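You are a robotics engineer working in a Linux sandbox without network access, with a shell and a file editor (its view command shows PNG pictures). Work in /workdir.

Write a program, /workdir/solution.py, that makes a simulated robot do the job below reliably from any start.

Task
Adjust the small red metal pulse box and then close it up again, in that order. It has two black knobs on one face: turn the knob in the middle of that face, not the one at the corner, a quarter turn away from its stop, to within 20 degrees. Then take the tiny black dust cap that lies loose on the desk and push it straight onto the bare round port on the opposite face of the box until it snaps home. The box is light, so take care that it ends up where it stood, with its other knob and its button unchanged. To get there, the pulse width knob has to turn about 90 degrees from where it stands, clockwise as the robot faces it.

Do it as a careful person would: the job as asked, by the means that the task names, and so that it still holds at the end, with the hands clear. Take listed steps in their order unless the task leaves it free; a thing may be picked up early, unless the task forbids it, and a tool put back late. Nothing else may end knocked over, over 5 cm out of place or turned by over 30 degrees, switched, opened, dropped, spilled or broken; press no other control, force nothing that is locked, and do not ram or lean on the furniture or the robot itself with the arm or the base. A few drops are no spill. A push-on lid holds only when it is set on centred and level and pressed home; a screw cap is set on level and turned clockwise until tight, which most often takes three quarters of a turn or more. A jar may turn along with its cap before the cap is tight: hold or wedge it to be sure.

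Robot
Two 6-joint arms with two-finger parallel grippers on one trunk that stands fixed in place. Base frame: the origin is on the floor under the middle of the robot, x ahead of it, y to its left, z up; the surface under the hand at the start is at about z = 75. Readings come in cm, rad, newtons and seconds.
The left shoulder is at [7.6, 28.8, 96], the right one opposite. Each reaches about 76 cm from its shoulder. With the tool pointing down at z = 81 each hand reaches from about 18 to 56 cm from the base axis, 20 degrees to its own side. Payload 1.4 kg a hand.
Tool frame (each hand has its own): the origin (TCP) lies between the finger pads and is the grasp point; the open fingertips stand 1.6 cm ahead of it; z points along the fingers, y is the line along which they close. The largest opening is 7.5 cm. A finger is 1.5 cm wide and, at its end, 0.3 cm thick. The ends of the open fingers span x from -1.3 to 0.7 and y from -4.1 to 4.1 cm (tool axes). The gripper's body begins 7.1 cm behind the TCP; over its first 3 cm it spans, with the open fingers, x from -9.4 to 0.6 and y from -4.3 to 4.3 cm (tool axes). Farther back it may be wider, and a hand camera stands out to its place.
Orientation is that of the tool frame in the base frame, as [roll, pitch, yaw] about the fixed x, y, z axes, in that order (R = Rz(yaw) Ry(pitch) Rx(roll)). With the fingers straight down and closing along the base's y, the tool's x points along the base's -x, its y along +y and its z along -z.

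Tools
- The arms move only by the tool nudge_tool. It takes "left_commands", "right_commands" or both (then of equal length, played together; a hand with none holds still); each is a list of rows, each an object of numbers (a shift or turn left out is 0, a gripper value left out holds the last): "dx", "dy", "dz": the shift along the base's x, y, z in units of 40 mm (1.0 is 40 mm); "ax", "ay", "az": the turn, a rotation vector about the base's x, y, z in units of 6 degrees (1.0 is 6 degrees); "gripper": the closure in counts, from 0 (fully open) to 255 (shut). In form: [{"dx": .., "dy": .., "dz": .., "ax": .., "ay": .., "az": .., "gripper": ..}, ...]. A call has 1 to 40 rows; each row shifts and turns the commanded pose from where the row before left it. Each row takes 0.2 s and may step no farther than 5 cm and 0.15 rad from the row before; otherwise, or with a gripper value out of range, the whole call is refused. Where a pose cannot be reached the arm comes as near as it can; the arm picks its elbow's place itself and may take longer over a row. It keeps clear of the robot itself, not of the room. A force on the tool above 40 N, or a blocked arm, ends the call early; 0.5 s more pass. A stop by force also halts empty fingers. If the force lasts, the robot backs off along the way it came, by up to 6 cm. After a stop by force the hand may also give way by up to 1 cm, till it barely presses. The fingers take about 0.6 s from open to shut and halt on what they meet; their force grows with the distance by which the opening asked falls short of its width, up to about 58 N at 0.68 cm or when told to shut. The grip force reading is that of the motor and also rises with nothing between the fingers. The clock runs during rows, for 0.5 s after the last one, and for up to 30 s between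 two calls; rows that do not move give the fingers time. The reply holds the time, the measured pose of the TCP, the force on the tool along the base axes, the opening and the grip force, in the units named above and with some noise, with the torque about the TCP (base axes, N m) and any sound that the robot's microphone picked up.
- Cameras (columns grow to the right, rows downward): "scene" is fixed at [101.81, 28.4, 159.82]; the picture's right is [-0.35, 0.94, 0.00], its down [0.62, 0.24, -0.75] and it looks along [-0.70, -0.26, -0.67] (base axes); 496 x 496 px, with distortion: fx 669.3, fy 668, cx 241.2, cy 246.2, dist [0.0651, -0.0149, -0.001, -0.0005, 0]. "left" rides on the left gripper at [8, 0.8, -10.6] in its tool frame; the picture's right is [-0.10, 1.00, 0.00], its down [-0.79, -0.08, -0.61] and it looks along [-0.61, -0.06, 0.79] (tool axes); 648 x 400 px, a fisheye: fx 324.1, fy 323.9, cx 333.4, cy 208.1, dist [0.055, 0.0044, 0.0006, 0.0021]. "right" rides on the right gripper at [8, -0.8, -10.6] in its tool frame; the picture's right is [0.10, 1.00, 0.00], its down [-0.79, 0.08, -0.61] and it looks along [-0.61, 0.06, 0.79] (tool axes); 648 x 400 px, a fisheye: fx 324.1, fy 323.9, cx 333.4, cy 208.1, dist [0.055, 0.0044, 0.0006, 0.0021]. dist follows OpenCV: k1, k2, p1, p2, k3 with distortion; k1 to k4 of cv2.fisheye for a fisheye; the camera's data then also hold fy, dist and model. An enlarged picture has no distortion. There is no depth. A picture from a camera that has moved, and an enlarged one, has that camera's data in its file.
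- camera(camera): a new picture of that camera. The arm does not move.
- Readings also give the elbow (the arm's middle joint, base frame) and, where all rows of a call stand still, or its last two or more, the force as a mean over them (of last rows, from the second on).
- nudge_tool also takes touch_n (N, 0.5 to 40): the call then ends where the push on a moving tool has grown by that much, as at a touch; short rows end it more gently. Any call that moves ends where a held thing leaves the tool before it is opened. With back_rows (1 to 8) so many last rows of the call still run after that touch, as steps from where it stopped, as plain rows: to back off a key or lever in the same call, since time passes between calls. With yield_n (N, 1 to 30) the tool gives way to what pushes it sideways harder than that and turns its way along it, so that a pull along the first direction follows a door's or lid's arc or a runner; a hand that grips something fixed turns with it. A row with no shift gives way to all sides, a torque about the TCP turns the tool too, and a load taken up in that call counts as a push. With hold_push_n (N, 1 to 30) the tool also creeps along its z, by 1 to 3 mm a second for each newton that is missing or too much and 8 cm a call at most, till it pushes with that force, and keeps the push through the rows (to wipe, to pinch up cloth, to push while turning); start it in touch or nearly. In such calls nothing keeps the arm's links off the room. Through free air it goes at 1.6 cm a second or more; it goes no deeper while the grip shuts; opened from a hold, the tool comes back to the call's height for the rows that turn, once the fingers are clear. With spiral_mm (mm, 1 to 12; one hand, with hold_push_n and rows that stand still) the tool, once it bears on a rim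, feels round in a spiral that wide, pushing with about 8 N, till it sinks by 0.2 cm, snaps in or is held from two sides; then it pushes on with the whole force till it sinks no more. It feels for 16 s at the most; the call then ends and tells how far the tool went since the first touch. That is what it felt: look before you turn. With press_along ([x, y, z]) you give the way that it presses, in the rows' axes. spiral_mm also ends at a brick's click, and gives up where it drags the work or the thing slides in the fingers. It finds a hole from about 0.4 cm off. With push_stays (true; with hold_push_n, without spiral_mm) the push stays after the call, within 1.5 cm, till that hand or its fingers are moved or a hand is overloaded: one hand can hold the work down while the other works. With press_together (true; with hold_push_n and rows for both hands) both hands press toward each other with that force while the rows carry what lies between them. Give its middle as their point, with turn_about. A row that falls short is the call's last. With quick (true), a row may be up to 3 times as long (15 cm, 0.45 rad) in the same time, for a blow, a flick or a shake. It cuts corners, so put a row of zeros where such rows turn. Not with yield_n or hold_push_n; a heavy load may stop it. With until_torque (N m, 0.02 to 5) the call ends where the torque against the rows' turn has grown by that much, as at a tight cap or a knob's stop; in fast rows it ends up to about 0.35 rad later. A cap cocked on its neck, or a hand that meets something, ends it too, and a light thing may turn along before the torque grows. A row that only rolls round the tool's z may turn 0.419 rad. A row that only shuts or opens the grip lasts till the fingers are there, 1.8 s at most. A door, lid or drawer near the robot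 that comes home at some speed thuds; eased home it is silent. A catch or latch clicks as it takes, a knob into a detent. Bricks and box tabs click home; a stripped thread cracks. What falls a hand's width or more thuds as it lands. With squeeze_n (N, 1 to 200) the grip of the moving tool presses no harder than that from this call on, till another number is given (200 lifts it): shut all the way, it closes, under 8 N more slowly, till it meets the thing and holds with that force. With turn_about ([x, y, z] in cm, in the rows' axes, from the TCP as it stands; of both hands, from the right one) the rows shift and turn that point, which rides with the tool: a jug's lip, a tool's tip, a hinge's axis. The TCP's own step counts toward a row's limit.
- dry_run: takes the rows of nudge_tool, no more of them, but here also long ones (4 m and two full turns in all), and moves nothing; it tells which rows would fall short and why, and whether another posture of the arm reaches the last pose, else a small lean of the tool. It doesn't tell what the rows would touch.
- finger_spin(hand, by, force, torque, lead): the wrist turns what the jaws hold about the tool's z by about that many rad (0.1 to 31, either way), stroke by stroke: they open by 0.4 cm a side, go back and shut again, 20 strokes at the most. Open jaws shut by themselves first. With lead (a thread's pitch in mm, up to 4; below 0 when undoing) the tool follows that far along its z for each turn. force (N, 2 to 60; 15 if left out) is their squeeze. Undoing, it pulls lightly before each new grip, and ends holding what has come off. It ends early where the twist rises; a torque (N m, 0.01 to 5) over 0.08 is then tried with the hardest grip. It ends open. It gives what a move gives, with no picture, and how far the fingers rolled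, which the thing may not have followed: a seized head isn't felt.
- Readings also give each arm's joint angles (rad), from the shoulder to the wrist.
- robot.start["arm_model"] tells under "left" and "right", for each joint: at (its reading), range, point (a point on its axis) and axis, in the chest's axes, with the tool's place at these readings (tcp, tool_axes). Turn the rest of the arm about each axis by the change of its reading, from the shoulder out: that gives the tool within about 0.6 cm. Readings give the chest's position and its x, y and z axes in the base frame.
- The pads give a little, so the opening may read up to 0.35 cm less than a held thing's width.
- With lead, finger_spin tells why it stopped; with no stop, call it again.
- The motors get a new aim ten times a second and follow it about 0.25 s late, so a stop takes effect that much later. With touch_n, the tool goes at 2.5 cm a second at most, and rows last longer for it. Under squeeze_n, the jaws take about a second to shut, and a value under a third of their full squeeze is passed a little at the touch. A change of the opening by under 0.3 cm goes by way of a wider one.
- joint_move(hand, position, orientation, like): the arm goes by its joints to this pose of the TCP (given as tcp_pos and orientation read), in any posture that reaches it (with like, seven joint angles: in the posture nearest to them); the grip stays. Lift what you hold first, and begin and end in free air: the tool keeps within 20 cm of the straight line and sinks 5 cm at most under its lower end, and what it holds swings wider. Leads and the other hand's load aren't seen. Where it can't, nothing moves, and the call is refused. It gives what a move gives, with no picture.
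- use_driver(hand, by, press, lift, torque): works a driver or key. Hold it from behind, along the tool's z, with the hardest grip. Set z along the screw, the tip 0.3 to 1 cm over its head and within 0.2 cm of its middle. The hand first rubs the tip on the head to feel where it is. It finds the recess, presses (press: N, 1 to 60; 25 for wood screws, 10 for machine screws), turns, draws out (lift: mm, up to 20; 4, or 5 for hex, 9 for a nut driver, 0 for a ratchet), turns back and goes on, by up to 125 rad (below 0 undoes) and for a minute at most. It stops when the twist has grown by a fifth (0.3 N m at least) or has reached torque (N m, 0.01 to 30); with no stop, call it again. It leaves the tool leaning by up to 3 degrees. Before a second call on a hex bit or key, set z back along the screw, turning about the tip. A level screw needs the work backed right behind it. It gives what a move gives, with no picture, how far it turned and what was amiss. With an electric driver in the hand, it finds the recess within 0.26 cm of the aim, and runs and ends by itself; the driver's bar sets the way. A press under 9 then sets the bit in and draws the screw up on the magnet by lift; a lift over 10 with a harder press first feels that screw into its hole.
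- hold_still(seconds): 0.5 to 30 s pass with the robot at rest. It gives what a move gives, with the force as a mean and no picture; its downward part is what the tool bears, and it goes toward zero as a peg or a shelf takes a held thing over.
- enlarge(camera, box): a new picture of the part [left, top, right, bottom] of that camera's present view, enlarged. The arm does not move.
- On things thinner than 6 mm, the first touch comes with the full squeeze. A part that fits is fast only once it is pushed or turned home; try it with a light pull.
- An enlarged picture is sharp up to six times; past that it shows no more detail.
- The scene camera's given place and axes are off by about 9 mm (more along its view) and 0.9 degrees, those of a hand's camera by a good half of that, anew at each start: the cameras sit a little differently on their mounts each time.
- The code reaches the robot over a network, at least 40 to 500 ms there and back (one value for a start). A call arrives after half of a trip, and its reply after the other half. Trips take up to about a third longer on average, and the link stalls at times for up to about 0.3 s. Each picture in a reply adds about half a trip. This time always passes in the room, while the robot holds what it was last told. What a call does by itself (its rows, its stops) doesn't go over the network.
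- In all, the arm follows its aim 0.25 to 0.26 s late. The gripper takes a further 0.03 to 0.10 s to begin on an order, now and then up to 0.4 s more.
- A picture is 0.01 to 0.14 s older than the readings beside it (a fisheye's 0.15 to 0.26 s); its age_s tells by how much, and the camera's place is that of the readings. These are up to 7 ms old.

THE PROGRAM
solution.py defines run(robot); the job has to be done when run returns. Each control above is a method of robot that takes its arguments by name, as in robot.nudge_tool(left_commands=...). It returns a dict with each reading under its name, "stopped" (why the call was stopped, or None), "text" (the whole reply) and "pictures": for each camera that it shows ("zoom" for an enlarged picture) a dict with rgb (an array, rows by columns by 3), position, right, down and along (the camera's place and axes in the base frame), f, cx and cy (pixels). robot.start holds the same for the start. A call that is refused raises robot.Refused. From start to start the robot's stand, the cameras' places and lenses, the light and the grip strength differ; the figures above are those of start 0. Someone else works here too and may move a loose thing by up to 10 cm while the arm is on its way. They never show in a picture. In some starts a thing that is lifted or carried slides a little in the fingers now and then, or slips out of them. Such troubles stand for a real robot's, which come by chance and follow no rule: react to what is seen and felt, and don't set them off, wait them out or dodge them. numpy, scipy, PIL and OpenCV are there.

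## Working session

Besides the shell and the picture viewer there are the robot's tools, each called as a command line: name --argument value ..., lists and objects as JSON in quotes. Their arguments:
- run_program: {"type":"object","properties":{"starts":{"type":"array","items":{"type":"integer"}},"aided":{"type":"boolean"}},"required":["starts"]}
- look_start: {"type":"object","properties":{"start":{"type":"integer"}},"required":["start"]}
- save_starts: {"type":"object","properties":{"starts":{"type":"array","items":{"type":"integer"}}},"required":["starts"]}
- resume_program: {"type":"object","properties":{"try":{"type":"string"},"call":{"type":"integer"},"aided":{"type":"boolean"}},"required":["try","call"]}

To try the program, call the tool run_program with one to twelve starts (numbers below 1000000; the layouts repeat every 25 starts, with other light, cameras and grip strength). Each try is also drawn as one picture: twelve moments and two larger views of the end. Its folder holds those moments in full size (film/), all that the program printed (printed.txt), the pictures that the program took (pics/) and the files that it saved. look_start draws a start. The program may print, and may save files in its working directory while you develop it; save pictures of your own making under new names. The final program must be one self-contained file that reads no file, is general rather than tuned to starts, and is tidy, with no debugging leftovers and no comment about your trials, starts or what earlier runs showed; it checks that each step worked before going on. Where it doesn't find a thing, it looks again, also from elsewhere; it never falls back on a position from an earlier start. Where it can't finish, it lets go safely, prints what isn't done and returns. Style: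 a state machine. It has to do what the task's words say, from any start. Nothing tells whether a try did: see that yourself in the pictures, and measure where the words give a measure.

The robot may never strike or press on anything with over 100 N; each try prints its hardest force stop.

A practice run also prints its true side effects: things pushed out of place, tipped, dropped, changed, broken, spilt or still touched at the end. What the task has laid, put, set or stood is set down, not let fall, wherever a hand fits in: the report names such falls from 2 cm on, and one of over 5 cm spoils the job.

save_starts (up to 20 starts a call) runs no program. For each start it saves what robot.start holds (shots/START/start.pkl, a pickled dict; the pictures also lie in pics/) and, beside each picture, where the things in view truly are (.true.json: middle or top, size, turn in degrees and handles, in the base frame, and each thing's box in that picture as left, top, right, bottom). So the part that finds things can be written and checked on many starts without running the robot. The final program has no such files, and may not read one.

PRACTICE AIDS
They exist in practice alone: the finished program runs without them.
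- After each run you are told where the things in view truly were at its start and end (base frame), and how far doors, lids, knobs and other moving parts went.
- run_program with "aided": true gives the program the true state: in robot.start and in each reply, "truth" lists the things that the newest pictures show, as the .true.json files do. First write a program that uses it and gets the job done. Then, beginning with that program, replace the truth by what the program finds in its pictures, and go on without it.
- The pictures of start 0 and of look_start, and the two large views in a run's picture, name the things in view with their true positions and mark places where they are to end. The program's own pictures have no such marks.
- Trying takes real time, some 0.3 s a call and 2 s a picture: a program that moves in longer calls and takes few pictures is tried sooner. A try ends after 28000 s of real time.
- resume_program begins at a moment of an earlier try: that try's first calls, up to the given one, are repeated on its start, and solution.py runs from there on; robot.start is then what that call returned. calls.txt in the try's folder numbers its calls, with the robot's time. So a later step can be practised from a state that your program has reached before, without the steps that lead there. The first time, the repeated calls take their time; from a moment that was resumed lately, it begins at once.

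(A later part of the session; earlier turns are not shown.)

```bash
cd /workdir && cat src/a_geom.py src/c_arm.py
```

```text
"""Turn the pulse box's middle knob a quarter turn, then push the dust cap onto its port.

The right hand holds the box and tilts it toward the left hand, which works on it. The arms'
readings are too coarse for parts this small, so every approach is steered by the hand cameras:
models of the box, the cap and the fingers are fitted to the edges in enlarged pictures.
Lengths are in cm. A pose "in the hand" is given in that hand's tool frame.
"""
import time
from collections import Counter
from contextlib import suppress

import cv2
import numpy as np
from scipy.ndimage import gaussian_filter1d, map_coordinates
from scipy.spatial.transform import Rotation


# ---------------------------------------------------------------- geometry

def turn(vector):
    return Rotation.from_rotvec(np.array(vector, float)).as_matrix()


def turn_of(matrix):
    return Rotation.from_matrix(matrix).as_rotvec()


def spin(x=0.0, y=0.0, z=0.0):
    """Turn by so many degrees about the fixed x, y and z axes, in that order."""
    return Rotation.from_euler('xyz', [x, y, z], degrees=True).as_matrix()


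def size(vector):
    return float(np.linalg.norm(vector))


def wrap(angle):
    return (angle + 180) % 360 - 180


class Pose:
    def __init__(self, p=(0, 0, 0), R=np.eye(3)):
        self.p, self.R = np.array(p, float), np.array(R, float)

    def __call__(self, points):
        return np.asarray(points, float) @ self.R.T + self.p

    def __matmul__(self, other):
        return Pose(self(other.p), self.R @ other.R)

    def inv(self):
        return Pose(-self.R.T @ self.p, self.R.T)

    def moved(self, shift):
        return Pose(self.p + shift, self.R)

    def stepped(self, step):
        return self @ Pose(step[:3], turn(step[3:]))

    def step_to(self, other):
        change = self.inv() @ other
        return np.r_[change.p, turn_of(change.R)]

    def gap_to(self, other):
        """Distance in cm and angle in degrees."""
        step = self.step_to(other)
        return size(step[:3]), np.degrees(size(step[3:]))


WIDE_OPEN = 7.5
UP = np.array([0.0, 0.0, 1.0])
DOWN = np.diag([-1.0, 1.0, -1.0])


# ---------------------------------------------------------------- shapes, each a list of convex parts

def slab(x, width, height, corner):
    arc = np.linspace(0, np.pi / 2, 5)
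    quarter = np.c_[width / 2 - corner + corner * np.cos(arc), height / 2 - corner + corner * np.sin(arc)]
    rim = np.concatenate([quarter * signs for signs in ((1, 1), (-1, 1), (-1, -1), (1, -1))])
    return np.c_[np.full(len(rim), x), rim]


def lathe(centre, *profile):
    """A round part along x through (y, z) = centre, from (x, radius) pairs."""
    arc = np.linspace(0, 2 * np.pi, 32, endpoint=False)
    return np.concatenate([np.c_[np.full(len(arc), x), centre[0] + r * np.cos(arc), centre[1] + r * np.sin(arc)]
                           for x, r in profile])


def block(xs, ys, zs):
    return np.array([[x, y, z] for x in xs for y in ys for z in zs], float)


def fingertips(opening):
    """Pad and shell of the last 2 cm of both fingers, in the hand."""
    ball = 0.129 * np.array([[np.cos(a) * np.cos(b), np.sin(b), np.sin(a) * np.cos(b)]
                             for a in np.radians([0, 30, 60, 90, 135]) for b in np.radians([-30, 0, 25, 50, 75, 90])])
    pad = np.array([[x, y, z] for x, z in ((0.507, 1.576), (-0.562, 1.576), (-2.34, -0.424), (0.507, -0.424))
                    for y in (0.004, 0.15)])
    shell = np.r_[ball + [0.471, 0.196, 1.471], ball + [0.471, 0.548, -0.529], [[-0.5, 0.196, 1.5], [-2.4, 0.196, -0.4]]]
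    return [(part + [0, opening / 2, 0]) * [1, side, 1] for side in (-1, 1) for part in (pad, shell)]


def fingers(opening):
    """Rough hulls of the whole fingers, in the hand: what they hide."""
    tip, waist, root = block((-0.6, 0.6), (0, 0.35), [1.6]), block((-3.3, 0.6), (0, 0.85), [-1.4]), \
        block((-8, 0.6), (0, 2.4), [-6])
    return [(part + [0, opening / 2, 0]) * [1, side, 1] for side in (-1, 1) for part in (np.r_[tip, waist], np.r_[waist, root])]


# The box's frame has its origin in the middle, x toward the port, y toward the corner knob and z up.
BOX_LENGTH, BOX_WIDTH, BOX_HEIGHT = 4.317, 5.3, 2.298
BOX = np.concatenate([slab(end * BOX_LENGTH / 2, BOX_WIDTH, BOX_HEIGHT, 0.26) for end in (-1, 1)])
KNOB_END, PORT_END = -1, 1
PANELS = {end: slab(end * 2.135, 5.109, 2.088, 0.06) for end in (KNOB_END, PORT_END)}
MIDDLE_KNOB, CORNER_KNOB = np.array([-3.19, 0.07, 0.05]), np.array([-3.19, 1.7, 0.05])
PORT = np.array([3.35, -1.59, 0.055])
FITTINGS = {KNOB_END: [lathe(knob[1:], (-2.15, 0.53), (knob[0], 0.48)) for knob in (MIDDLE_KNOB, CORNER_KNOB)],
            PORT_END: [lathe(PORT[1:], (2.15, 0.42), (PORT[0], 0.355)), lathe((-0.4, 0.05), (2.15, 0.36), (2.9, 0.25))]}

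# The cap's frame has its origin between the ends of its two legs, x toward its head and y toward a leg.
CAP_HEIGHT, CAP_WIDTH = 1.1, 0.9
CAP = [lathe((0, 0), (0.7, 0.422), (0.85, 0.45), (1.035, 0.45), (CAP_HEIGHT, 0.405)), lathe((0, 0), (0.496, 0.422), (0.85, 0.422)),
       block((0, 0.6), (0.38, 0.44), (-0.145, 0.145)), block((0, 0.6), (-0.38, -0.44), (-0.145, 0.145))]
CAP_BODY = np.array([0.8, 0.0, 0.0])


# ---------------------------------------------------------------- the arms

class Trouble(Exception):
    """A step did not work."""


class Linkage:
    """An arm's kinematics, from the robot's own model."""
    MOVING = [0, 1, 3, 4, 5, 6]

    def __init__(self, start, name):
        model, chest = start['arm_model'][name], Pose(start['chest position'], np.array(start['chest axes']).T)
        self.rest, self.limits = np.array(model['at'])[self.MOVING], np.array(model['range'])[self.MOVING]
        self.points = chest(np.array(model['point'])[self.MOVING])
        axes = np.array(model['axis'])[self.MOVING] @ chest.R.T
        self.axes = axes / np.linalg.norm(axes, axis=1)[:, None]
        self.tool = Pose(chest(model['tcp']), turn(turn_of(chest.R @ np.array(model['tool_axes']).T)))

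    def forward(self, joints):
        """The tool's pose and the Jacobian."""
        frame, axes, points = Pose(), [], []
        for axis, point, angle in zip(self.axes, self.points, joints - self.rest):
            axes.append(frame.R @ axis)
            points.append(frame(point))
            rotation = turn(axis * angle)
            frame = frame @ Pose(point - rotation @ point, rotation)
        tool = frame @ self.tool
        return tool, np.r_[np.cross(axes, tool.p - np.array(points)).T, np.array(axes).T]

    def inverse(self, goal, joints=None):
        """The joint angles for a pose, or None."""
        joints, scale = self.rest if joints is None else joints, np.array([1, 1, 1, 20, 20, 20.0])
        for _ in range(40):
            tool, jacobian = self.forward(joints)
            miss, jacobian = np.r_[goal.p - tool.p, turn_of(goal.R @ tool.R.T)] * scale, jacobian * scale[:, None]
            if size(miss) < 1e-3:
                return joints
            step = np.linalg.solve(jacobian.T @ jacobian + 1e-3 * np.eye(6), jacobian.T @ miss)
            joints = joints + step * min(1, 0.3 / max(np.abs(step).max(), 1e-9))
        return None

    def leeway(self, goal):
        """Degrees that the tightest joint has to spare at a pose; a stretched elbow counts as tight."""
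        joints = self.inverse(goal)
        if joints is None:
            return -180.0
        return float(np.degrees(min(np.r_[joints - self.limits[:, 0], self.limits[:, 1] - joints].min(),
                                    joints[2] - 0.5)))


class Arm:
    """One arm with its gripper and its camera. All moves are relative to the present reading."""
    FRICTION = np.array([3.3, 12, 6, 5, 5.5, 5]) / 1000     # rad that a joint's command must lead by to move it

    def __init__(self, rig, name, side):
        self.rig, self.name, self.side, self.linkage = rig, name, side, Linkage(rig.robot.start, name)
        self.lens = rig.robot.start['pictures'][name]
        axes = np.c_[self.lens['right'], self.lens['down'], self.lens['along']]
        self.listed_mount = self.tool.inv() @ Pose(self.lens['position'], turn(turn_of(axes)))
        self.mount = self.listed_mount
        self.lead = np.zeros(6)
        self.least_width = None

    @property
    def tool(self):
        reading = self.rig.reading
        return Pose(reading[self.name + '_tcp_pos'], Rotation.from_euler('xyz', reading[self.name + '_orientation']).as_matrix())

    @property
    def width(self):
        return self.rig.reading[self.name + '_width']

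    @property
    def joints(self):
        read = np.array(self.rig.reading[self.name + '_joint angles'])[Linkage.MOVING]
        exact = self.linkage.inverse(self.tool, read)
        return read if exact is None else exact

    def joints_at(self, goal):
        if self.linkage.leeway(goal) < -12:
            raise Trouble(f'the {self.name} arm cannot reach {goal.p.round(1)}')
        return self.linkage.inverse(goal)

    def send(self, rows, **options):
        """Play rows; tells whether a touch that was asked for ended them."""
        for first in range(0, len(rows), 40):
            stopped = self.rig.move(**{self.name + '_commands': rows[first:first + 40]}, **options)
            if stopped and 'touch_n' in options:
                return True
            if stopped:
                raise Trouble(f'the {self.name} arm was {stopped}')
        return False

    def rows_through(self, commands):
        """The rows that take the command from where it stands through a list of joint angles."""
        poses = [self.linkage.forward(joints)[0] for joints in [self.joints + self.lead] + commands]
        self.lead = np.zeros(6)
        steps = [np.r_[(b.p - a.p) / 4, np.degrees(turn_of(b.R @ a.R.T)) / 6] for a, b in zip(poses, poses[1:])]
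        return [dict(zip(('dx', 'dy', 'dz', 'ax', 'ay', 'az'), step.tolist())) for step in steps]

    def drive(self, path, **options):
        """Go through a list of joint angles. Each joint that moves is led by its friction; the others are left slack."""
        start = last = self.joints
        moving = np.abs(np.array(path) - start).max(0) > 0.002
        lead, commands = self.lead * moving, []
        for joints in np.where(moving, path, start):
            lead = np.where(np.abs(joints - last) > 1e-4, np.sign(joints - last) * self.FRICTION, lead)
            commands.append(joints + lead)
            last = joints
        if not self.send(self.rows_through(commands), **options):
            short = np.where(np.abs(last - start) < 0.05, last - self.joints, 0)
            self.lead = np.clip(lead + short, -self.FRICTION, self.FRICTION)

    def line(self, goal, stride=1.0, **options):
        start = self.tool
        shift, rotation = goal.p - start.p, turn_of(goal.R @ start.R.T)
        rows = int(max(size(shift) / stride, size(rotation) / 0.07)) + 2
        self.drive([self.joints_at(Pose(start.p + shift * t, turn(rotation * t) @ start.R))
                    for t in np.linspace(0, 1, rows + 1)[1:]], **options)

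    def sweep(self, goal):
        """A longer move, along which the joints turn evenly."""
        first, last = self.joints, self.joints_at(goal)
        self.drive(np.linspace(first, last, int(np.abs(last - first).sum() / 0.11) + 3)[1:])
        if self.tool.gap_to(goal)[0] > 3:
            raise Trouble(f'the {self.name} arm stopped short of {goal.p.round(1)}')

    def rise(self, height):
        if self.tool.p[2] < DESK + height - 1:
            self.line(self.tool.moved((DESK + height - self.tool.p[2]) * UP))

    def make_room(self, point):
        """Move aside if the other hand is to work at a point nearby."""
        if size(self.tool.p[:2] - point[:2]) < 20:
            self.rise(8)
            self.sweep(Pose([33, point[1] + 25 * self.side, DESK + 13], DOWN))

    def guide(self, point, miss, way, advance):
        """Move a point of the hand: along a way with the whole arm, across it with the wrist alone.

        The wrist's short levers give much finer steps than the shoulder and the elbow do.
        Point, miss and way are in the hand's frame.
        """
        joints = self.joints
        tool, jacobian = self.linkage.forward(joints)
        across = np.eye(3) - np.outer(way, way)
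        levers = across @ tool.R.T @ (jacobian[:3] + np.cross(jacobian[3:].T, tool.R @ point).T)
        pair = max(([3, 5], [4, 5]), key=lambda two: size(np.cross(*levers[:, two].T)))
        change = np.linalg.solve(jacobian, np.r_[tool.R @ way * advance, 0, 0, 0])
        change[pair] += np.linalg.lstsq(levers[:, pair], across @ miss, rcond=None)[0]
        self.drive(np.linspace(joints, joints + change, int(max(np.abs(change).max() / 0.04, abs(advance) / 0.4)) + 3)[1:])

    def open(self, width=WIDE_OPEN):
        self.least_width = None
        self.send(self.rows_through([self.joints]) + [{'gripper': round(255 * (1 - width / WIDE_OPEN))}, {}])

    def close(self, force):
        self.send(self.rows_through([self.joints]) + [{'gripper': 255}, {}, {}], squeeze_n=force)

    def pixels_of(self, points):
        """Where points in the hand's frame lie in the whole fisheye picture."""
        local, lens = self.mount.inv()(points), self.lens
        radius = np.maximum(np.linalg.norm(local[..., :2], axis=-1, keepdims=True), 1e-9)
        angle = np.arctan2(radius, local[..., 2:])
        angle = angle * np.polyval(np.r_[lens['dist'][3::-1], 1], angle ** 2)
        return local[..., :2] / radius * angle * [lens['f'], lens['fy']] + [lens['cx'], lens['cy']]

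    def look(self, point, radius):
        """An enlarged view, in the hand's frame, of that many cm around a point."""
        height, width = self.lens['rgb'].shape[:2]
        half = int(np.clip(self.lens['f'] * radius / size(point - self.mount.p), width / 12, height / 2 - 1))
        u, v = np.clip(self.pixels_of(np.array(point, float)), half, [width - half, height - half]).astype(int).tolist()
        time.sleep(0.35)
        reply = self.rig.ask('enlarge', camera=self.name, box=[u - half, v - half, u + half, v + half])
        return View(reply['pictures']['zoom'], self.mount)

    def survey(self, height):
        """The whole picture, redrawn as a plan of the plane at that height (see PLAN_X and PLAN_Y)."""
        time.sleep(0.35)
        picture = self.rig.ask('camera', camera=self.name)['pictures'][self.name]['rgb'].astype(np.float32)
        points = self.tool.inv()(np.dstack([PLAN_X, PLAN_Y, np.full_like(PLAN_X, height)]))
        pixels = self.pixels_of(points).astype(np.float32)
        pixels[self.mount.inv()(points)[..., 2] < 3] = -1
        return cv2.remap(picture, pixels, None, cv2.INTER_LINEAR, borderValue=0)


class Rig:
    """The robot, its newest reading, what it has heard and its two arms."""

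    def __init__(self, robot):
        self.robot, self.reading, self.sounds = robot, robot.start, ''
        self.left, self.right = Arm(self, 'left', 1), Arm(self, 'right', -1)

    def ask(self, control, **arguments):
        try:
            reply = getattr(self.robot, control)(**arguments)
        except self.robot.Refused as refusal:
            raise Trouble(f'{control} was refused: {refusal}') from None
        self.sounds += ''.join(line for line in reply['text'].splitlines() if line.startswith('heard'))
        return reply

    def move(self, **arguments):
        """One call of nudge_tool; returns why it was stopped, if it was."""
        self.reading = self.ask('nudge_tool', **arguments)
        for arm in (self.right, self.left):
            if arm.least_width is not None and arm.width < arm.least_width:
                arm.least_width = None
                raise Trouble(f'the {arm.name} hand lost what it held')
        return self.reading['stopped']
```

```bash
cd /workdir && cat src/b_sight.py
```

```text
# ---------------------------------------------------------------- fitting shapes to pictures

REACHES = (26, 18, 14, 10, 8, 5, 4, 3)       # pixels within which edges are sought, round by round


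def score_of(fit):
    return fit[1]


class View:
    """A picture without distortion, and the pose of its camera."""

    def __init__(self, picture, camera):
        self.rgb, self.camera = picture['rgb'].astype(np.float32), camera
        self.f, self.centre = picture['f'], np.array([picture['cx'], picture['cy']])
        red, green, blue = cv2.split(cv2.GaussianBlur(self.rgb, (0, 0), 0.8))
        self.redness = (red - 2 * green + blue) / 5
        self.tint = 150 * self.redness / (red + green + blue + 20)
        self.darkness = -25 * red / (np.median(red) + 12)

    def project(self, points):
        local = (points - self.camera.p) @ self.camera.R
        return local[..., :2] / np.maximum(local[..., 2:], 0.5) * self.f + self.centre

    def shows(self, pixels, margin=5):
        return ((pixels > margin) & (pixels < np.array(self.rgb.shape[1::-1]) - 1 - margin)).all(-1)

    def sample(self, image, points):
        pixels = self.project(points)
        return map_coordinates(image, [pixels[..., 1], pixels[..., 0]], order=1, mode='nearest')

    def paint(self, parts, scale):
        mask = np.zeros([round(n * scale) for n in self.rgb.shape[:2]], np.uint8)
        for part in parts:
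            pixels = np.clip((self.project(part) + 0.5) * scale - 0.5, -4000, 4000)
            cv2.fillConvexPoly(mask, cv2.convexHull((pixels * 16).astype(np.int32)), 1, shift=4)
        return mask > 0


def hull_of(pixels):
    """The closed ring of the hull's corners, the outward normals of its sides and their lengths."""
    ring = cv2.convexHull(pixels.astype(np.float32), returnPoints=False)[:, 0]
    ring = np.r_[ring, ring[0]]
    sides = np.diff(pixels[ring], axis=0)
    lengths = np.linalg.norm(sides, axis=1) + 1e-9
    return ring, np.c_[sides[:, 1], -sides[:, 0]] / lengths[:, None], lengths


def outside_by(pixels, shape):
    ring, normals, _ = hull_of(shape)
    return (pixels @ normals.T - (shape[ring[:-1]] * normals).sum(1)).max(1)


def outline(view, pose, parts, hiding=(), gap=4.0):
    """Points along the visible silhouette of the parts, and their outward normals in the picture."""
    shapes = [view.project(pose(part)) for part in parts]
    screens = [view.project(part) for part in hiding]
    found = []
    for part, shape in zip(parts, shapes):
        ring, normals, lengths = hull_of(shape)
        way = np.r_[0, np.cumsum(lengths)]
        marks = np.arange(gap / 2, min(way[-1], 6000), gap)
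        side = np.searchsorted(way, marks) - 1
        share = ((marks - way[side]) / lengths[side])[:, None]
        points = part[ring[side]] * (1 - share) + part[ring[side + 1]] * share
        pixels = view.project(pose(points))
        keep = view.shows(pixels)
        for other, margin in [(s, 0.3) for s in shapes if s is not shape] + [(s, 3) for s in screens]:
            keep &= outside_by(pixels, other) > margin
        found.append((points[keep], normals[side][keep]))
    return tuple(np.concatenate(column) for column in zip(*found))


def find_edges(image, pixels, normals, reach):
    """Where the image falls most steeply along each normal, and a weight for how clear that fall is."""
    along = np.arange(-reach - 3, reach + 3.01, 0.5)
    at = pixels[:, None] + normals[:, None] * along[None, :, None]
    fall = -2 * gaussian_filter1d(map_coordinates(image, [at[..., 1], at[..., 0]], order=1, mode='nearest'),
                                  2, axis=1, order=1, mode='nearest')
    merit = fall * np.exp(-0.5 * (along / reach) ** 2)
    merit[:, 1:-1][(fall[:, 1:-1] < fall[:, :-2]) | (fall[:, 1:-1] < fall[:, 2:])] = -1
    merit[:, :6] = merit[:, -6:] = -1
    rows, best = np.arange(len(pixels)), np.clip(merit.argmax(1), 1, len(along) - 2)
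    before, peak, after = (fall[rows, best + k] for k in (-1, 0, 1))
    offset = along[best] + 0.25 * np.clip((before - after) / np.minimum(before - 2 * peak + after, -1e-6), -1, 1)
    return pixels + normals * offset[:, None], np.where(merit[rows, best] > 0, np.clip(peak - 0.35, 0, 1), 0)


def align(pose, sights, reaches, spread):
    """Pull a pose onto the edges in one or more pictures.

    A sight is a view, the image to search, and a function that gives the outline to expect at a
    pose. spread tells how far the first pose may be off, along (cm) and about (degrees) its axes.
    Returns the pose and the share of the outline that lies on an edge.
    """
    first, firmness = pose, 1 / (np.array(spread) * np.r_[1, 1, 1, np.radians([1, 1, 1])]) ** 2
    for reach in reaches:
        marks, weights = [], []
        for view, image, trace in sights:
            points, normals = trace(pose)
            if len(points):
                edge, weight = find_edges(image, view.project(pose(points)), normals, reach)
                marks.append((view, points, normals, edge))
                weights.append(weight)
        if sum(map(len, weights)) < 12:
            return pose, 0.0
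        weights, noise = np.concatenate(weights), reach / 2.5

        def misses(trial):
            return np.concatenate([((v.project(trial(p)) - edge) * n).sum(1) for v, p, n, edge in marks])

        for _ in range(2):
            miss = misses(pose)
            slope = np.stack([(misses(pose.stepped(e * 1e-4)) - miss) / 1e-4 for e in np.eye(6)], 1)
            trust = weights / (1 + (miss / noise) ** 2) ** 2 / noise ** 2
            pose = pose.stepped(-np.linalg.solve(slope.T @ (slope * trust[:, None]) + np.diag(firmness),
                                                 slope.T @ (trust * miss) + firmness * first.step_to(pose)))
    return pose, float(np.mean(weights * (np.abs(misses(pose)) < 1.2)))


def slide(view, pose, image, parts, reach, hiding=(), scale=0.25):
    """Shift a pose across the view, by up to reach, to where the image is highest inside the parts.

    Returns the pose and by how much the image is higher there than just around them.
    """
    small = cv2.resize(image, None, fx=scale, fy=scale, interpolation=cv2.INTER_AREA)
    hidden = view.paint(hiding, scale)
    small = np.where(hidden, 0, small - np.median(small)).astype(np.float32)
    inner = view.paint([pose(part) for part in parts], scale)
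    around = (cv2.dilate(inner.astype(np.uint8), np.ones((9, 9), np.uint8)) > 0) & ~inner
    if not inner.any() or not around.any():
        return pose, -np.inf
    left, top, width, height = cv2.boundingRect((inner | around).astype(np.uint8))
    pattern = (inner / inner.sum() - around / around.sum()).astype(np.float32)[top:top + height, left:left + width]
    depth = view.camera.inv()(pose.p)[2]
    pad = int(reach / depth * view.f * scale) + 1
    area = cv2.copyMakeBorder(small, pad, pad, pad, pad, cv2.BORDER_REPLICATE)[top:top + height + 2 * pad,
                                                                               left:left + width + 2 * pad]
    _, contrast, _, at = cv2.minMaxLoc(cv2.matchTemplate(area, pattern, cv2.TM_CCORR))
    return pose.moved(view.camera.R @ np.r_[(np.array(at) - pad) / scale * depth / view.f, 0]), contrast


def fit_fingers(view):
    """Where the wide open fingers appear in the hand's frame, and the score of the poorer one."""
    def sight(parts):
        def trace(pose):
            points, normals = outline(view, pose, parts, gap=2)
            near_tip = points[:, 2] > -0.1
            return points[near_tip], normals[near_tip]
        return view, view.darkness, trace

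    tips, fits = fingertips(WIDE_OPEN), []
    sights = [sight(tips[:2]), sight(tips[2:])]
    for farther in np.arange(-2, 2.1, 0.4):
        seed, _ = slide(view, Pose(view.camera.R[:, 2] * farther), view.darkness, tips, 1.8, scale=0.5)
        pose, _ = align(seed, sights, (10, 8, 6, 4, 3, 3), (1, 1, 1, 0.1, 0.1, 0.1))
        fits.append((pose, min(align(pose, [one], [3], [1e-4] * 6)[1] for one in sights)))
    return max(fits, key=score_of)


def ends_in_view(view, box):
    ahead = box.inv()(view.camera.p)[0]
    return [end for end in (KNOB_END, PORT_END) if end * ahead > 3.2]


def fit_box(view, guesses, hiding=(), holder=(), reach=0.0):
    """Fit the box near the guesses: as they are, or searched that far across and along the view.

    hiding: parts in front of it, in the view's frame; holder: fingers on it, in its own frame.
    """
    def trace(box):
        ends, eye = ends_in_view(view, box), box.inv()(view.camera.p)
        screens = list(hiding) + [box(part) for end in ends for part in FITTINGS[end]]
        screens += [box(part) for part in holder if part[0, 1] * eye[1] > 0]
        points, normals = outline(view, box, [BOX], screens, gap=5)
        if ends and 0 < abs(eye[2]) - BOX_HEIGHT / 2 < 0.1 * size(eye):     # a face seen edge-on has no clear outline
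            clear = points[:, 2] * np.sign(eye[2]) < BOX_HEIGHT / 2 - 0.1
            points, normals = points[clear], normals[clear]
        for end in ends:
            rim, outward = outline(view, box, [PANELS[end]], screens, gap=5)
            points, normals = np.r_[points, rim], np.r_[normals, -outward]
        return points, normals

    def nearer(box, share):
        return box.moved(share * (view.camera.p - box.p))

    def shaken(box, angle):
        return [box] + [seed for sign in (-1, 1) for seed in [nearer(box, sign * 0.43 * angle)] +
                        [box.stepped(np.r_[0, 0, 0, sign * angle * axis]) for axis in np.eye(3)]]

    def best(seeds, reaches, image=view.tint):
        return max((align(seed, [(view, image, trace)], reaches, (1, 1, 1, 6, 6, 6)) for seed in seeds), key=score_of)

    if reach:
        seeds = [slide(view, nearer(guess, share), np.clip(view.tint, 4, 11), [BOX], reach, hiding)
                 for guess in guesses for share in (-0.16, -0.08, 0, 0.08, 0.16)]
        guesses = [seed for seed, _ in sorted(seeds, key=score_of, reverse=True)[:6]]
    box = max((best(guesses, REACHES[skipped:]) for skipped in (0, 3)), key=score_of)[0]
    for angle in (0.14, 0.1):
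        box = best(shaken(box, angle), REACHES[1:])[0]
    return best(shaken(box, 0.03), (8, 5, 3, 3, 2, 2), view.redness)


def fit_cap(view, guess, spread, hiding=(), reaches=(10, 7, 5, 4, 3, 3)):
    return align(guess, [(view, view.darkness, lambda cap: outline(view, cap, CAP, hiding, gap=3))], reaches, spread)


def knob_evidence(view, box, hiding):
    """How dark the picture is where the knobs should show; tells the box's two ends apart."""
    knobs = view.paint([box(part) for part in FITTINGS[KNOB_END]], 1)
    knobs &= ~view.paint([box(BOX)] + list(hiding), 1)
    return float(np.mean(view.darkness[knobs] > -14)) if knobs.sum() > 40 else 0.5


def read_pointer(view, box, knob):
    """A knob's white line, in degrees clockwise from the box's top, or None."""
    across, up = np.meshgrid(*[np.arange(-0.7, 0.701, 0.02)] * 2)
    face = view.sample(view.rgb[..., 1], box(knob + np.dstack([0 * up, -across, up])))
    lines = cv2.morphologyEx(cv2.GaussianBlur(face, (0, 0), 1), cv2.MORPH_TOPHAT, np.ones((9, 9), np.uint8))
    lines[np.hypot(across, up) > 0.52] = 0
    _, labels = cv2.connectedComponents((lines > 0.5 * lines.max()).astype(np.uint8))
    line = labels == labels.flat[lines.argmax()]
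    if lines.max() < 12 or line.sum() < 12:
        return None
    points = np.c_[across[line], up[line]]
    middle = np.average(points, axis=0, weights=lines[line])
    spreads, axes = np.linalg.eigh(np.cov(points.T, aweights=lines[line]))
    way = axes[:, 1] * np.sign(axes[:, 1] @ middle)
    if spreads[1] < 4 * spreads[0] or size(middle - 0.26 * way) > 0.16:
        return None
    return float(np.degrees(np.arctan2(*way)))


# ---------------------------------------------------------------- searching the desk

DESK = 75.0
PLAN_STEP = 0.1
PLAN_X, PLAN_Y = np.meshgrid(np.arange(15, 70, PLAN_STEP), np.arange(-40, 40, PLAN_STEP), indexing='ij')


def red_patches(plan):
    """Middles of the red patches that are about as large as the box, the largest first."""
    red, green, blue = cv2.split(cv2.GaussianBlur(plan, (0, 0), 1.5))
    mask = ((red - 2 * green + blue > 25) & (red > 1.9 * green)).astype(np.uint8)
    _, _, stats, middles = cv2.connectedComponentsWithStats(cv2.morphologyEx(mask, cv2.MORPH_OPEN, np.ones((9, 9), np.uint8)))
    areas = stats[1:, cv2.CC_STAT_AREA] * PLAN_STEP ** 2
    cells = [tuple(middles[1 + k, ::-1].astype(int)) for k in np.argsort(-areas) if 4 < areas[k] < 90]
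    return [np.array([PLAN_X[cell], PLAN_Y[cell]]) for cell in cells]


def dark_spots(plan):
    """Middles of the small dark spots with bare desk around them, the clearest first."""
    red = plan[..., 0]
    spot, smooth = cv2.GaussianBlur(red, (0, 0), 2), cv2.GaussianBlur(red, (0, 0), 1.5)
    ring = np.sort([np.roll(smooth, (round(14 * np.cos(a)), round(14 * np.sin(a))), (0, 1))
                    for a in np.linspace(0, 2 * np.pi, 20, endpoint=False)], axis=0)
    merit = ((ring[0] + ring[4]) / 2 - spot) / (ring[10] + 15)
    peaks = (merit > 0.15) & (merit == cv2.dilate(merit, np.ones((21, 21), np.uint8))) & (spot > 1)
    cells = sorted(map(tuple, np.argwhere(peaks)), key=lambda cell: -merit[cell])
    return [np.array([PLAN_X[cell], PLAN_Y[cell]]) for cell in cells]
```

```bash
cd /workdir; cat brief.sh; cat dev/dbg.py; ls runs | tail -20; ls dev
```

```text
#!/bin/sh
# brief.sh run-prefix [pattern]
for d in /workdir/runs/$1*; do echo "== $d"; grep -E "${2:-^[A-Za-z]|heard|stopped|reach|leant}" $d/out.txt | grep -v "changed by as much" | sed -e 's/^ *//' | cut -c1-${3:-170}; done


# ======== development only: logging
import builtins, pickle, traceback
np.set_printoptions(precision=2, suppress=True, linewidth=200)
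Pose.__repr__ = lambda s: f'<{s.p.round(2)} {np.degrees(turn_of(s.R)).round(1)}>'
_run = run
def run(robot):
    global print, fit_box, fit_cap, fit_fingers
    out = open('out.txt', 'w'); LOG = []; S = dict(n=0, rig=None, calls=0)
    def print(*a, **k): builtins.print(*a, file=out, flush=True)
    def truth(rep):
        o = ''
        for t in rep.get('truth') or []:
            if t['name'] in ('red pulse box', 'pulse box dust cap'): o += f" {t['name'][-3:]}{t['centre']} y{t.get('yaw')} t{t.get('tilt')}"
            if 'knob' in t['name']: o += f" {t['name'][6:10]}={t.get('now')}"
        return o
    _call, _look, _survey = Rig.move, Arm.look, Arm.survey
    def call(self, **a):
        mover = self.left if 'left_commands' in a else self.right
        S['calls'] += 1
        try: return _call(self, **a)
        finally:
            r = self.reading; h = mover.name; rows = a.get(h + '_commands', [])
            extra = [l for l in r['text'].split('\n') if not l.startswith(('time', 'left_', 'right_', 'chest', 'left j', 'right j'))]
            opt = {k: v for k, v in a.items() if not k.endswith('_commands')}
            g = [x['gripper'] for x in rows if 'gripper' in x][:1]
            print(f"      .{S['calls']} t{r['time']:.0f} {h[0]} n{len(rows)} {np.array(r[h + '_tcp_pos'])} F{r[h + '_ft_force']} w{r[h + '_width']} g{r[h + '_grip_force']} q{np.degrees(mover.joints).round().astype(int)}", opt or '', g or '', ' | '.join(extra)[:600])
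    def note(self, kind):
        r = self.rig.reading; S['calls'] += 1
        LOG.append(dict(tag=S['calls'], h=self.name, kind=kind, last={k: v for k, v in r.items() if k not in ('pictures', 'truth')}, mount=(self.mount.p, self.mount.R), fits=[],
                        where=[f.name for f in traceback.extract_stack()[-6:-2]]))
    class Spy:
        def __getattr__(s, k): return getattr(robot, k)
        def enlarge(s, **a):
            S['rep'] = robot.enlarge(**a); return S['rep']
    def look(self, point, radius):
        v = _look(self, point, radius); note(self, 'zoom'); LOG[-1]['truth'] = S['rep'].get('truth')
        print(f"   look {S['calls']} {self.name} {'/'.join(LOG[-1]['where'][-3:])}", truth(S['rep']), *[l for l in S['rep']['text'].split('\n') if 'heard' in l]); return v
    def survey(self, height):
        S['calls'] += 1; print('   survey', S['calls'], self.name); return _survey(self, height)
    Rig.move, Arm.look, Arm.survey = call, look, survey
    def spy(f, kind):
        def g(*a, **k):
            p, s = f(*a, **k); LOG[-1]['fits'].append((kind, p.p, p.R, s))
            if kind != 'cap' or s >= max(x[3] for x in LOG[-1]['fits'] if x[0] == 'cap'): print('    ', kind, p.inv() if kind == 'box' else p, round(s, 2))
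            return p, s
        return g
    keep = fit_box, fit_cap, fit_fingers
    fit_box, fit_cap, fit_fingers = spy(fit_box, 'box'), spy(fit_cap, 'cap'), spy(fit_fingers, 'fin')
    try: _run(Spy())
    except Exception: print(traceback.format_exc()); builtins.print(traceback.format_exc()[-300:])
    finally:
        pickle.dump(LOG, open('log.pkl', 'wb')); Rig.move, Arm.look, Arm.survey = _call, _look, _survey; fit_box, fit_cap, fit_fingers = keep
017_start6
018_start0
018_start4
018_start6
019_start1
019_start10
019_start11
019_start12
019_start13
019_start14
019_start2
019_start3
019_start5
019_start7
019_start8
019_start9
020_start11
020_start15
020_start16
020_start7
base.py
bundle.py
capv.py
dbg.py
e1.py
e2.py
e3.py
e4.py
e5.py
e6.py
e7.py
jam.py
lib.py
load.py
pick.py
plot.py
steps.py
steps2.py
t1.py
t2.py
t3.py
t4.py
vis.py
x1.py
x2.py
x3.py
x4.py
x5.py
x6.py
```

```bash
cd /workdir && grep -n 'port\|seated\|Setback\|inspect' runs/020_start7/out.txt | head -170
```

```text
25:Setback: the box slid down in the fingers.
184:port 1.12 [ 0.   -0.13] [-0.09  0.05] 0.0
188:port 0.67 [-0.01  0.25] [-0.07 -0.65] 0.01
192:port 0.66 [0.04 0.04] [-0.2   0.27] 0.01
196:port 0.32 [-0.17  0.11] [0.42 0.31] 0.01
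200:port 0.3 [0.07 0.01] [-0.03  0.82] 0.01
204:port 0.21 [-0.16  0.32] [0.14 0.5 ] 0.03
208:port 0.22 [-0.06  0.08] [-0.28  1.83] 0.03
212:port 0.05 [-0.13  0.28] [-0.33  1.86] 0.03
216:port 0.07 [0.   0.16] [-0.89  2.89] 0.03
220:port 0.06 [-0.06  0.01] [-0.68  3.51] 0.03
224:port -0.0 [-0.13  0.28] [-0.63  3.26] 0.04
228:port 0.02 [-0.02  0.07] [-1.14  4.47] 0.04
232:port -0.17 [-0.18  0.29] [-0.92  4.3 ] 0.04
236:port -0.15 [-0.06  0.16] [-1.47  5.33] 0.04
240:port -0.13 [-0.02  0.01] [-1.71  6.08] 0.04
244:port -0.26 [-0.12  0.24] [-1.66  5.79] 0.05
248:port -0.23 [-0.    0.17] [-2.19  6.52] 0.05
252:port -0.24 [-0.1   0.11] [-2.09  7.18] 0.06
256:port -0.21 [-0.02  0.05] [-2.44  7.55] 0.06
260:port -0.39 [-0.12  0.11] [-2.51  7.73] 0.07
264:port -0.37 [-0.03  0.06] [-2.89  8.13] 0.07
268:port -0.45 [-0.02 -0.  ] [-2.98  8.38] 0.07
272:port -0.54 [ 0.01 -0.05] [-3.09  8.47] 0.07
276:port -0.64 [-0.   -0.03] [-3.2  8.6] 0.09
280:port -0.79 [ 0.01 -0.05] [-3.38  8.44] 0.12
284:port -0.8 [ 0.02 -0.04] [-3.51  8.44] 0.21
288:port -0.8 [ 0.02 -0.04] [-3.62  8.42] 0.35
292:port -0.81 [ 0.04 -0.03] [-3.71  8.38] 0.42
296:port -0.81 [ 0.03 -0.04] [-3.72  8.37] 0.42
300:port -0.81 [ 0.02 -0.04] [-3.77  8.33] 0.54
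310:port 1.26 [-0.11 -0.02] [0.25 0.26] 0.0
314:port 0.9 [-0.03 -0.16] [-0.04  0.35] 0.01
318:port 0.47 [0.07 0.12] [-0.29 -0.26] 0.01
322:port 0.19 [0.   0.31] [-0.11 -0.2 ] 0.02
326:port 0.14 [ 0.04 -0.  ] [-0.12  1.17] 0.02
330:port 0.02 [-0.25  0.53] [0.32 0.41] 0.03
334:port 0.0 [0.   0.08] [-0.53  2.44] 0.03
338:port -0.01 [ 0.05 -0.01] [-0.65  2.82] 0.04
342:port -0.11 [-0.14  0.24] [-0.4   2.59] 0.04
346:port -0.12 [-0.02  0.11] [-0.85  3.39] 0.04
350:port -0.13 [-0.1   0.24] [-0.64  3.36] 0.05
354:port -0.13 [-0.05  0.06] [-0.98  4.21] 0.05
358:port -0.29 [-0.13  0.15] [-1.03  4.32] 0.07
362:port -0.31 [ 0.01 -0.01] [-1.49  5.18] 0.07
366:port -0.41 [-0.04  0.04] [-1.63  5.26] 0.04
370:port -0.41 [-0.05  0.04] [-1.82  5.66] 0.08
374:port -0.41 [-0.07  0.04] [-2.    6.11] 0.15
378:port -0.43 [-0.07  0.04] [-2.12  6.48] 0.25
382:port -0.43 [-0.07  0.03] [-2.26  6.79] 0.29
386:port -0.44 [-0.07  0.03] [-2.44  7.12] 0.35
390:port -0.44 [-0.08  0.03] [-2.66  7.42] 0.47
394:port -0.44 [-0.08  0.02] [-2.83  7.61] 0.53
398:port -0.45 [-0.07  0.02] [-3.13  7.88] 0.66
405:port 1.14 [ 0.02 -0.09] [-0.14  0.2 ] 0.0
409:port 0.84 [-0.22  0.37] [ 0.12 -0.64] 0.02
413:port 0.81 [0.12 0.03] [-0.82  0.68] 0.03
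417:port 0.5 [-0.05  0.1 ] [-0.5   0.57] 0.04
421:port 0.26 [0.06 0.26] [-0.67  0.52] 0.08
425:port 0.22 [-0.02  0.11] [-0.53  1.46] 0.09
429:port 0.04 [-0.22  0.18] [-0.16  1.55] 0.1
433:port 0.05 [-0.03 -0.  ] [-0.82  2.37] 0.11
437:port -0.0 [-0.07  0.07] [-0.86  2.35] 0.12
441:port -0.0 [0.02 0.  ] [-1.16  2.67] 0.12
445:port -0.12 [-0.04  0.1 ] [-1.21  2.55] 0.13
449:port -0.14 [0.02 0.05] [-1.4   2.88] 0.13
453:port -0.25 [-0.11  0.26] [-1.26  2.82] 0.13
457:port -0.25 [-0.05  0.07] [-1.63  3.81] 0.14
461:port -0.27 [0.01 0.08] [-1.84  4.04] 0.14
465:port -0.35 [-0.09  0.09] [-1.81  4.38] 0.13
469:port -0.35 [0.1 0. ] [-2.39  4.78] 0.14
473:port -0.39 [-0.05  0.1 ] [-2.04  4.81] 0.13
477:port -0.39 [-0.01  0.02] [-2.27  5.26] 0.14
481:port -0.47 [-0.03 -0.  ] [-2.32  5.27] 0.14
485:port -0.6 [-0.01 -0.03] [-2.47  5.28] 0.14
489:port -0.74 [ 0.01 -0.04] [-2.58  5.26] 0.15
493:port -0.83 [-0.01 -0.02] [-2.67  5.18] 0.14
497:port -0.84 [ 0.01 -0.02] [-2.75  5.23] 0.12
501:port -0.83 [-0.01 -0.02] [-2.85  5.49] 0.13
505:port -0.85 [ 0.01 -0.02] [-2.98  5.71] 0.19
509:port -0.85 [ 0.01 -0.02] [-3.16  5.88] 0.26
513:port -0.85 [ 0.01 -0.03] [-3.21  6.05] 0.37
517:port -0.85 [ 0.02 -0.03] [-3.38  6.17] 0.53
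521:port -0.85 [ 0.02 -0.03] [-3.61  6.47] 0.64
528:port 1.1 [-0.17 -0.17] [-0.09  0.58] 0.0
532:port 0.75 [ 0.07 -0.06] [-0.9  -0.04] 0.01
536:port 0.33 [0.02 0.14] [-0.67 -0.38] 0.03
540:port 0.13 [-0.1   0.09] [-0.75 -0.3 ] 0.07
544:port 0.09 [ 0. -0.] [-1.06  0.09] 0.08
548:port -0.01 [-0.08  0.1 ] [-1.07 -0.04] 0.09
552:port -0.03 [-0.04  0.07] [-1.16  0.26] 0.09
556:port -0.03 [0.04 0.19] [-1.46  0.22] 0.09
560:port -0.06 [0.07 0.06] [-1.61  0.83] 0.11
564:port -0.07 [0.02 0.06] [-1.57  1.06] 0.12
568:port -0.18 [-0.09  0.16] [-1.51  1.01] 0.13
572:port -0.2 [0.01 0.09] [-1.91  1.52] 0.13
576:port -0.3 [-0.07  0.17] [-1.81  1.53] 0.14
580:port -0.32 [-0.04  0.18] [-2.05  1.95] 0.15
584:port -0.31 [0.01 0.01] [-2.38  2.66] 0.16
588:port -0.43 [-0.01  0.06] [-2.63  2.91] 0.1
592:port -0.44 [-0.04  0.06] [-2.77  3.46] 0.07
596:port -0.45 [-0.05  0.06] [-3.02  3.78] 0.07
600:port -0.44 [-0.06  0.05] [-3.39  4.24] 0.11
604:port -0.46 [-0.06  0.05] [-3.65  4.71] 0.23
608:port -0.47 [-0.06  0.05] [-3.89  4.98] 0.28
612:port -0.46 [-0.07  0.04] [-4.23  5.35] 0.36
616:port -0.46 [-0.08  0.04] [-4.54  5.76] 0.47
620:port -0.47 [-0.07  0.03] [-4.83  6.06] 0.6
627:port 1.22 [-0.08 -0.27] [0.02 0.39] 0.0
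631:port 0.77 [0.01 0.36] [-0.29 -1.17] 0.02
635:port 0.74 [0.06 0.05] [-0.38  0.13] 0.03
639:port 0.47 [0.05 0.19] [-0.18  0.21] 0.04
643:port 0.37 [ 0.11 -0.17] [0.03 1.33] 0.05
647:port 0.38 [ 0.04 -0.02] [0.09 0.78] 0.06
651:port 0.27 [-0.16 -0.03] [0.46 0.69] 0.07
655:port 0.26 [-0.02 -0.12] [-0.    0.94] 0.08
659:port 0.12 [-0.17  0.06] [0.25 0.35] 0.09
663:port 0.11 [ 0.01 -0.14] [-0.26  0.91] 0.1
667:port 0.09 [-0.03  0.02] [-0.14  0.31] 0.11
671:port -0.07 [-0.09  0.04] [-0.23  0.25] 0.12
675:port -0.1 [0.01 0.02] [-0.44  0.44] 0.13
679:port -0.33 [-0.07  0.1 ] [-0.43  0.37] 0.13
683:port -0.33 [-0.  0.] [-0.61  0.77] 0.14
687:port -0.39 [-0.06  0.05] [-0.65  0.7 ] 0.1
691:port -0.5 [-0.06 -0.  ] [-0.81  0.98] 0.03
695:seated [-0.72 -0.02 -0.02]
712:   look 384 right inspect/see_standing_box/see_box  widt=90.6 box[38.5, -12.9, 76.1] y0.0 t0 cap[41.7, -14.5, 76.2] y-90.0 t90 rate=0.0
717:inspect 0.5596433281898499
```

```bash
cd /workdir && cat dev/lib.py; cat dev/steps2.py; cat mkx.py; ls runs/020_start7; head -30 runs/020_start7/calls.txt | cut -c1-200
```

```text
import glob,pickle,json,sys
for f in sorted(glob.glob('/workdir/src/[abc]_*.py')): exec(compile(open(f).read(),f,'exec'))
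sys.path.insert(0,'/workdir')
from mont import mont
np.set_printoptions(precision=3,suppress=True,linewidth=200)
Pose.__repr__=lambda s:f'<{s.p.round(2)} {np.degrees(turn_of(s.R)).round(1)}>'
def tool_pose(rep,h): return Pose(rep[h+'_tcp_pos'],Rotation.from_euler('xyz',rep[h+'_orientation']).as_matrix())
def zooms(run): return sorted(glob.glob(run+'/pics/*_zoom.png'),key=lambda f:int(f.split('/')[-1].split('_')[0]))
def readpic(f):
    pic=json.load(open(f[:-3]+'json')); pic['rgb']=cv2.imread(f)[...,::-1]; return pic
def load(run):
    L=pickle.load(open(run+'/log.pkl','rb')); out={}
    for l,f in zip(L,zooms(run)):
        l['view']=View(readpic(f),Pose(*l['mount'])); l['tool']={h:tool_pose(l['last'],h) for h in('left','right')}; l['file']=f
        out[l['tag']]=l
    return out
def draw(view,parts,s=1,centre=None,half=None,text=None,gamma=0.6,col=(0,255,0)):
    im=(255*(view.rgb[...,::-1]/255)**gamma).astype('u1').copy()
    if s!=1: im=cv2.resize(im,None,fx=s,fy=s,interpolation=cv2.INTER_CUBIC)
    for P in parts:
        cv2.polylines(im,[cv2.convexHull(np.clip(((view.project(P)+.5)*s-.5)*16,-1e6,1e6).astype(np.int32))],True,col,1,cv2.LINE_AA,4)
    if centre is not None:
        c=np.clip(view.project(np.array(centre,float))*s,0,648*s).astype(int); im=cv2.copyMakeBorder(im,half,half,half,half,0)[c[1]:c[1]+2*half,c[0]:c[0]+2*half].copy()
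    if text: cv2.putText(im,text,(4,18),0,0.55,(0,255,255),1,cv2.LINE_AA)
    return im
def boxparts(view,b): return [b(p) for p in [BOX]+[PANELS[e] for e in ends_in_view(view,b)]+FITTINGS[-1]+FITTINGS[1]]
import sys; sys.argv=sys.argv+['x']
src=open('/workdir/dev/steps.py').read().split("if __name__")[0]; exec(src)
np.set_printoptions(precision=1,suppress=True,linewidth=200)
A=[];B=[]
for run in sorted(glob.glob('/workdir/runs/'+sys.argv[1]+'*')):
    S=steps(run); r0=S[0][0]['right']
    free=[(a,b) for a,b in S if size(b['right']-a['right'])<0.03 and b['at'][0]>-0.3]
    e=np.array([(b['q']-a['q']-a['change'])*1e3 for a,b in free if a['adv']>0]); z=np.array([(b['q']-a['q']-a['change'])*1e3 for a,b in free if a['adv']==0]+[np.zeros(6)])
    A+=list(e); B+=list(z[:-1])
    print(run[-7:],len(S),'adv mean',e.mean(0),'sd',e.std(0),'| hold rms',np.sqrt((z**2).mean(0)),'| shove at snap %.2f'%size(S[-1][1]['right']-[a for a,b in S if a['at'][0]>0.2][-1]['right']), 'lev x',S[0][0]['lev'][0].round(0),'z',S[0][0]['lev'][2].round(0))
print(np.mean(A,0),np.std(A,0),np.sqrt(np.mean(np.square(B),0)))
# mkx.py run call expfile : solution = src + dbg + state at that call + experiment
import sys,pickle,base64,glob
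run=glob.glob('/workdir/runs/'+sys.argv[1])[0]; call=int(sys.argv[2])
L=[l for l in pickle.load(open(run+'/log.pkl','rb')) if l['tag']<=call]
st={}
for l in L:
    st[l['h']+'_mount']=l['mount']
    for k in('box','cap'):
        f=[x for x in l['fits'] if x[0]==k]
        if f: st[l['h']+'_'+k]=max(f,key=lambda x:x[3])[1:3]
s=pickle.load(open(f"/workdir/shots/{int(run.split('start')[-1])}/start.pkl",'rb'))
for p in s['pictures'].values(): p['rgb']=p['rgb'].shape
st['start']=s
src=''.join(open(f).read() for f in sorted(glob.glob('/workdir/src/[a-d]_*.py')))
src+=f'''
def restore(robot):
    import pickle,base64
    st=pickle.loads(base64.b64decode({base64.b64encode(pickle.dumps(st))!r}))
    for p in st['start']['pictures'].values(): p['rgb']=np.zeros(p['rgb'],'u1')
    now=robot.start
    class R:
        start=st['start']
        def __getattr__(s,k): return getattr(robot,k)
    job=Job(R()); job.rig.call('hold_still',job.left,seconds=0.5)
    job.left.mount,job.right.mount=Pose(*st['left_mount']),Pose(*st['right_mount'])
    job.held_box=Pose(*st['right_box'])
    if 'left_cap' in st: job.held_cap=Pose(*st['left_cap'])
    job.skew=job.left.tool@Pose(*st['left_box'])@(job.right.tool@job.held_box).inv()
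    return job
'''+open(sys.argv[3]).read()+open('/workdir/dev/dbg.py').read()
open('/workdir/solution.py','w').write(src)
calls.txt
film
film.png
log.pkl
out.txt
pics
printed.txt
solution.py
1 0.4 s camera
2 1.1 s enlarge
3 6.0 s nudge_tool
4 9.2 s nudge_tool
5 10.4 s nudge_tool
6 10.8 s enlarge
7 11.6 s enlarge
8 14.2 s nudge_tool
9 14.6 s enlarge
10 17.2 s nudge_tool
11 17.7 s enlarge
12 20.3 s nudge_tool
13 22.1 s nudge_tool
14 23.3 s nudge_tool
15 23.8 s enlarge
16 24.6 s enlarge
17 26.8 s nudge_tool
18 28.0 s nudge_tool
19 28.4 s enlarge
20 30.6 s nudge_tool
21 32.0 s nudge_tool
22 33.5 s nudge_tool
23 33.9 s enlarge
24 36.7 s nudge_tool
25 37.7 s nudge_tool
26 38.1 s enlarge
27 40.7 s nudge_tool
28 41.2 s enlarge
29 44.2 s nudge_tool
30 44.6 s enlarge
```

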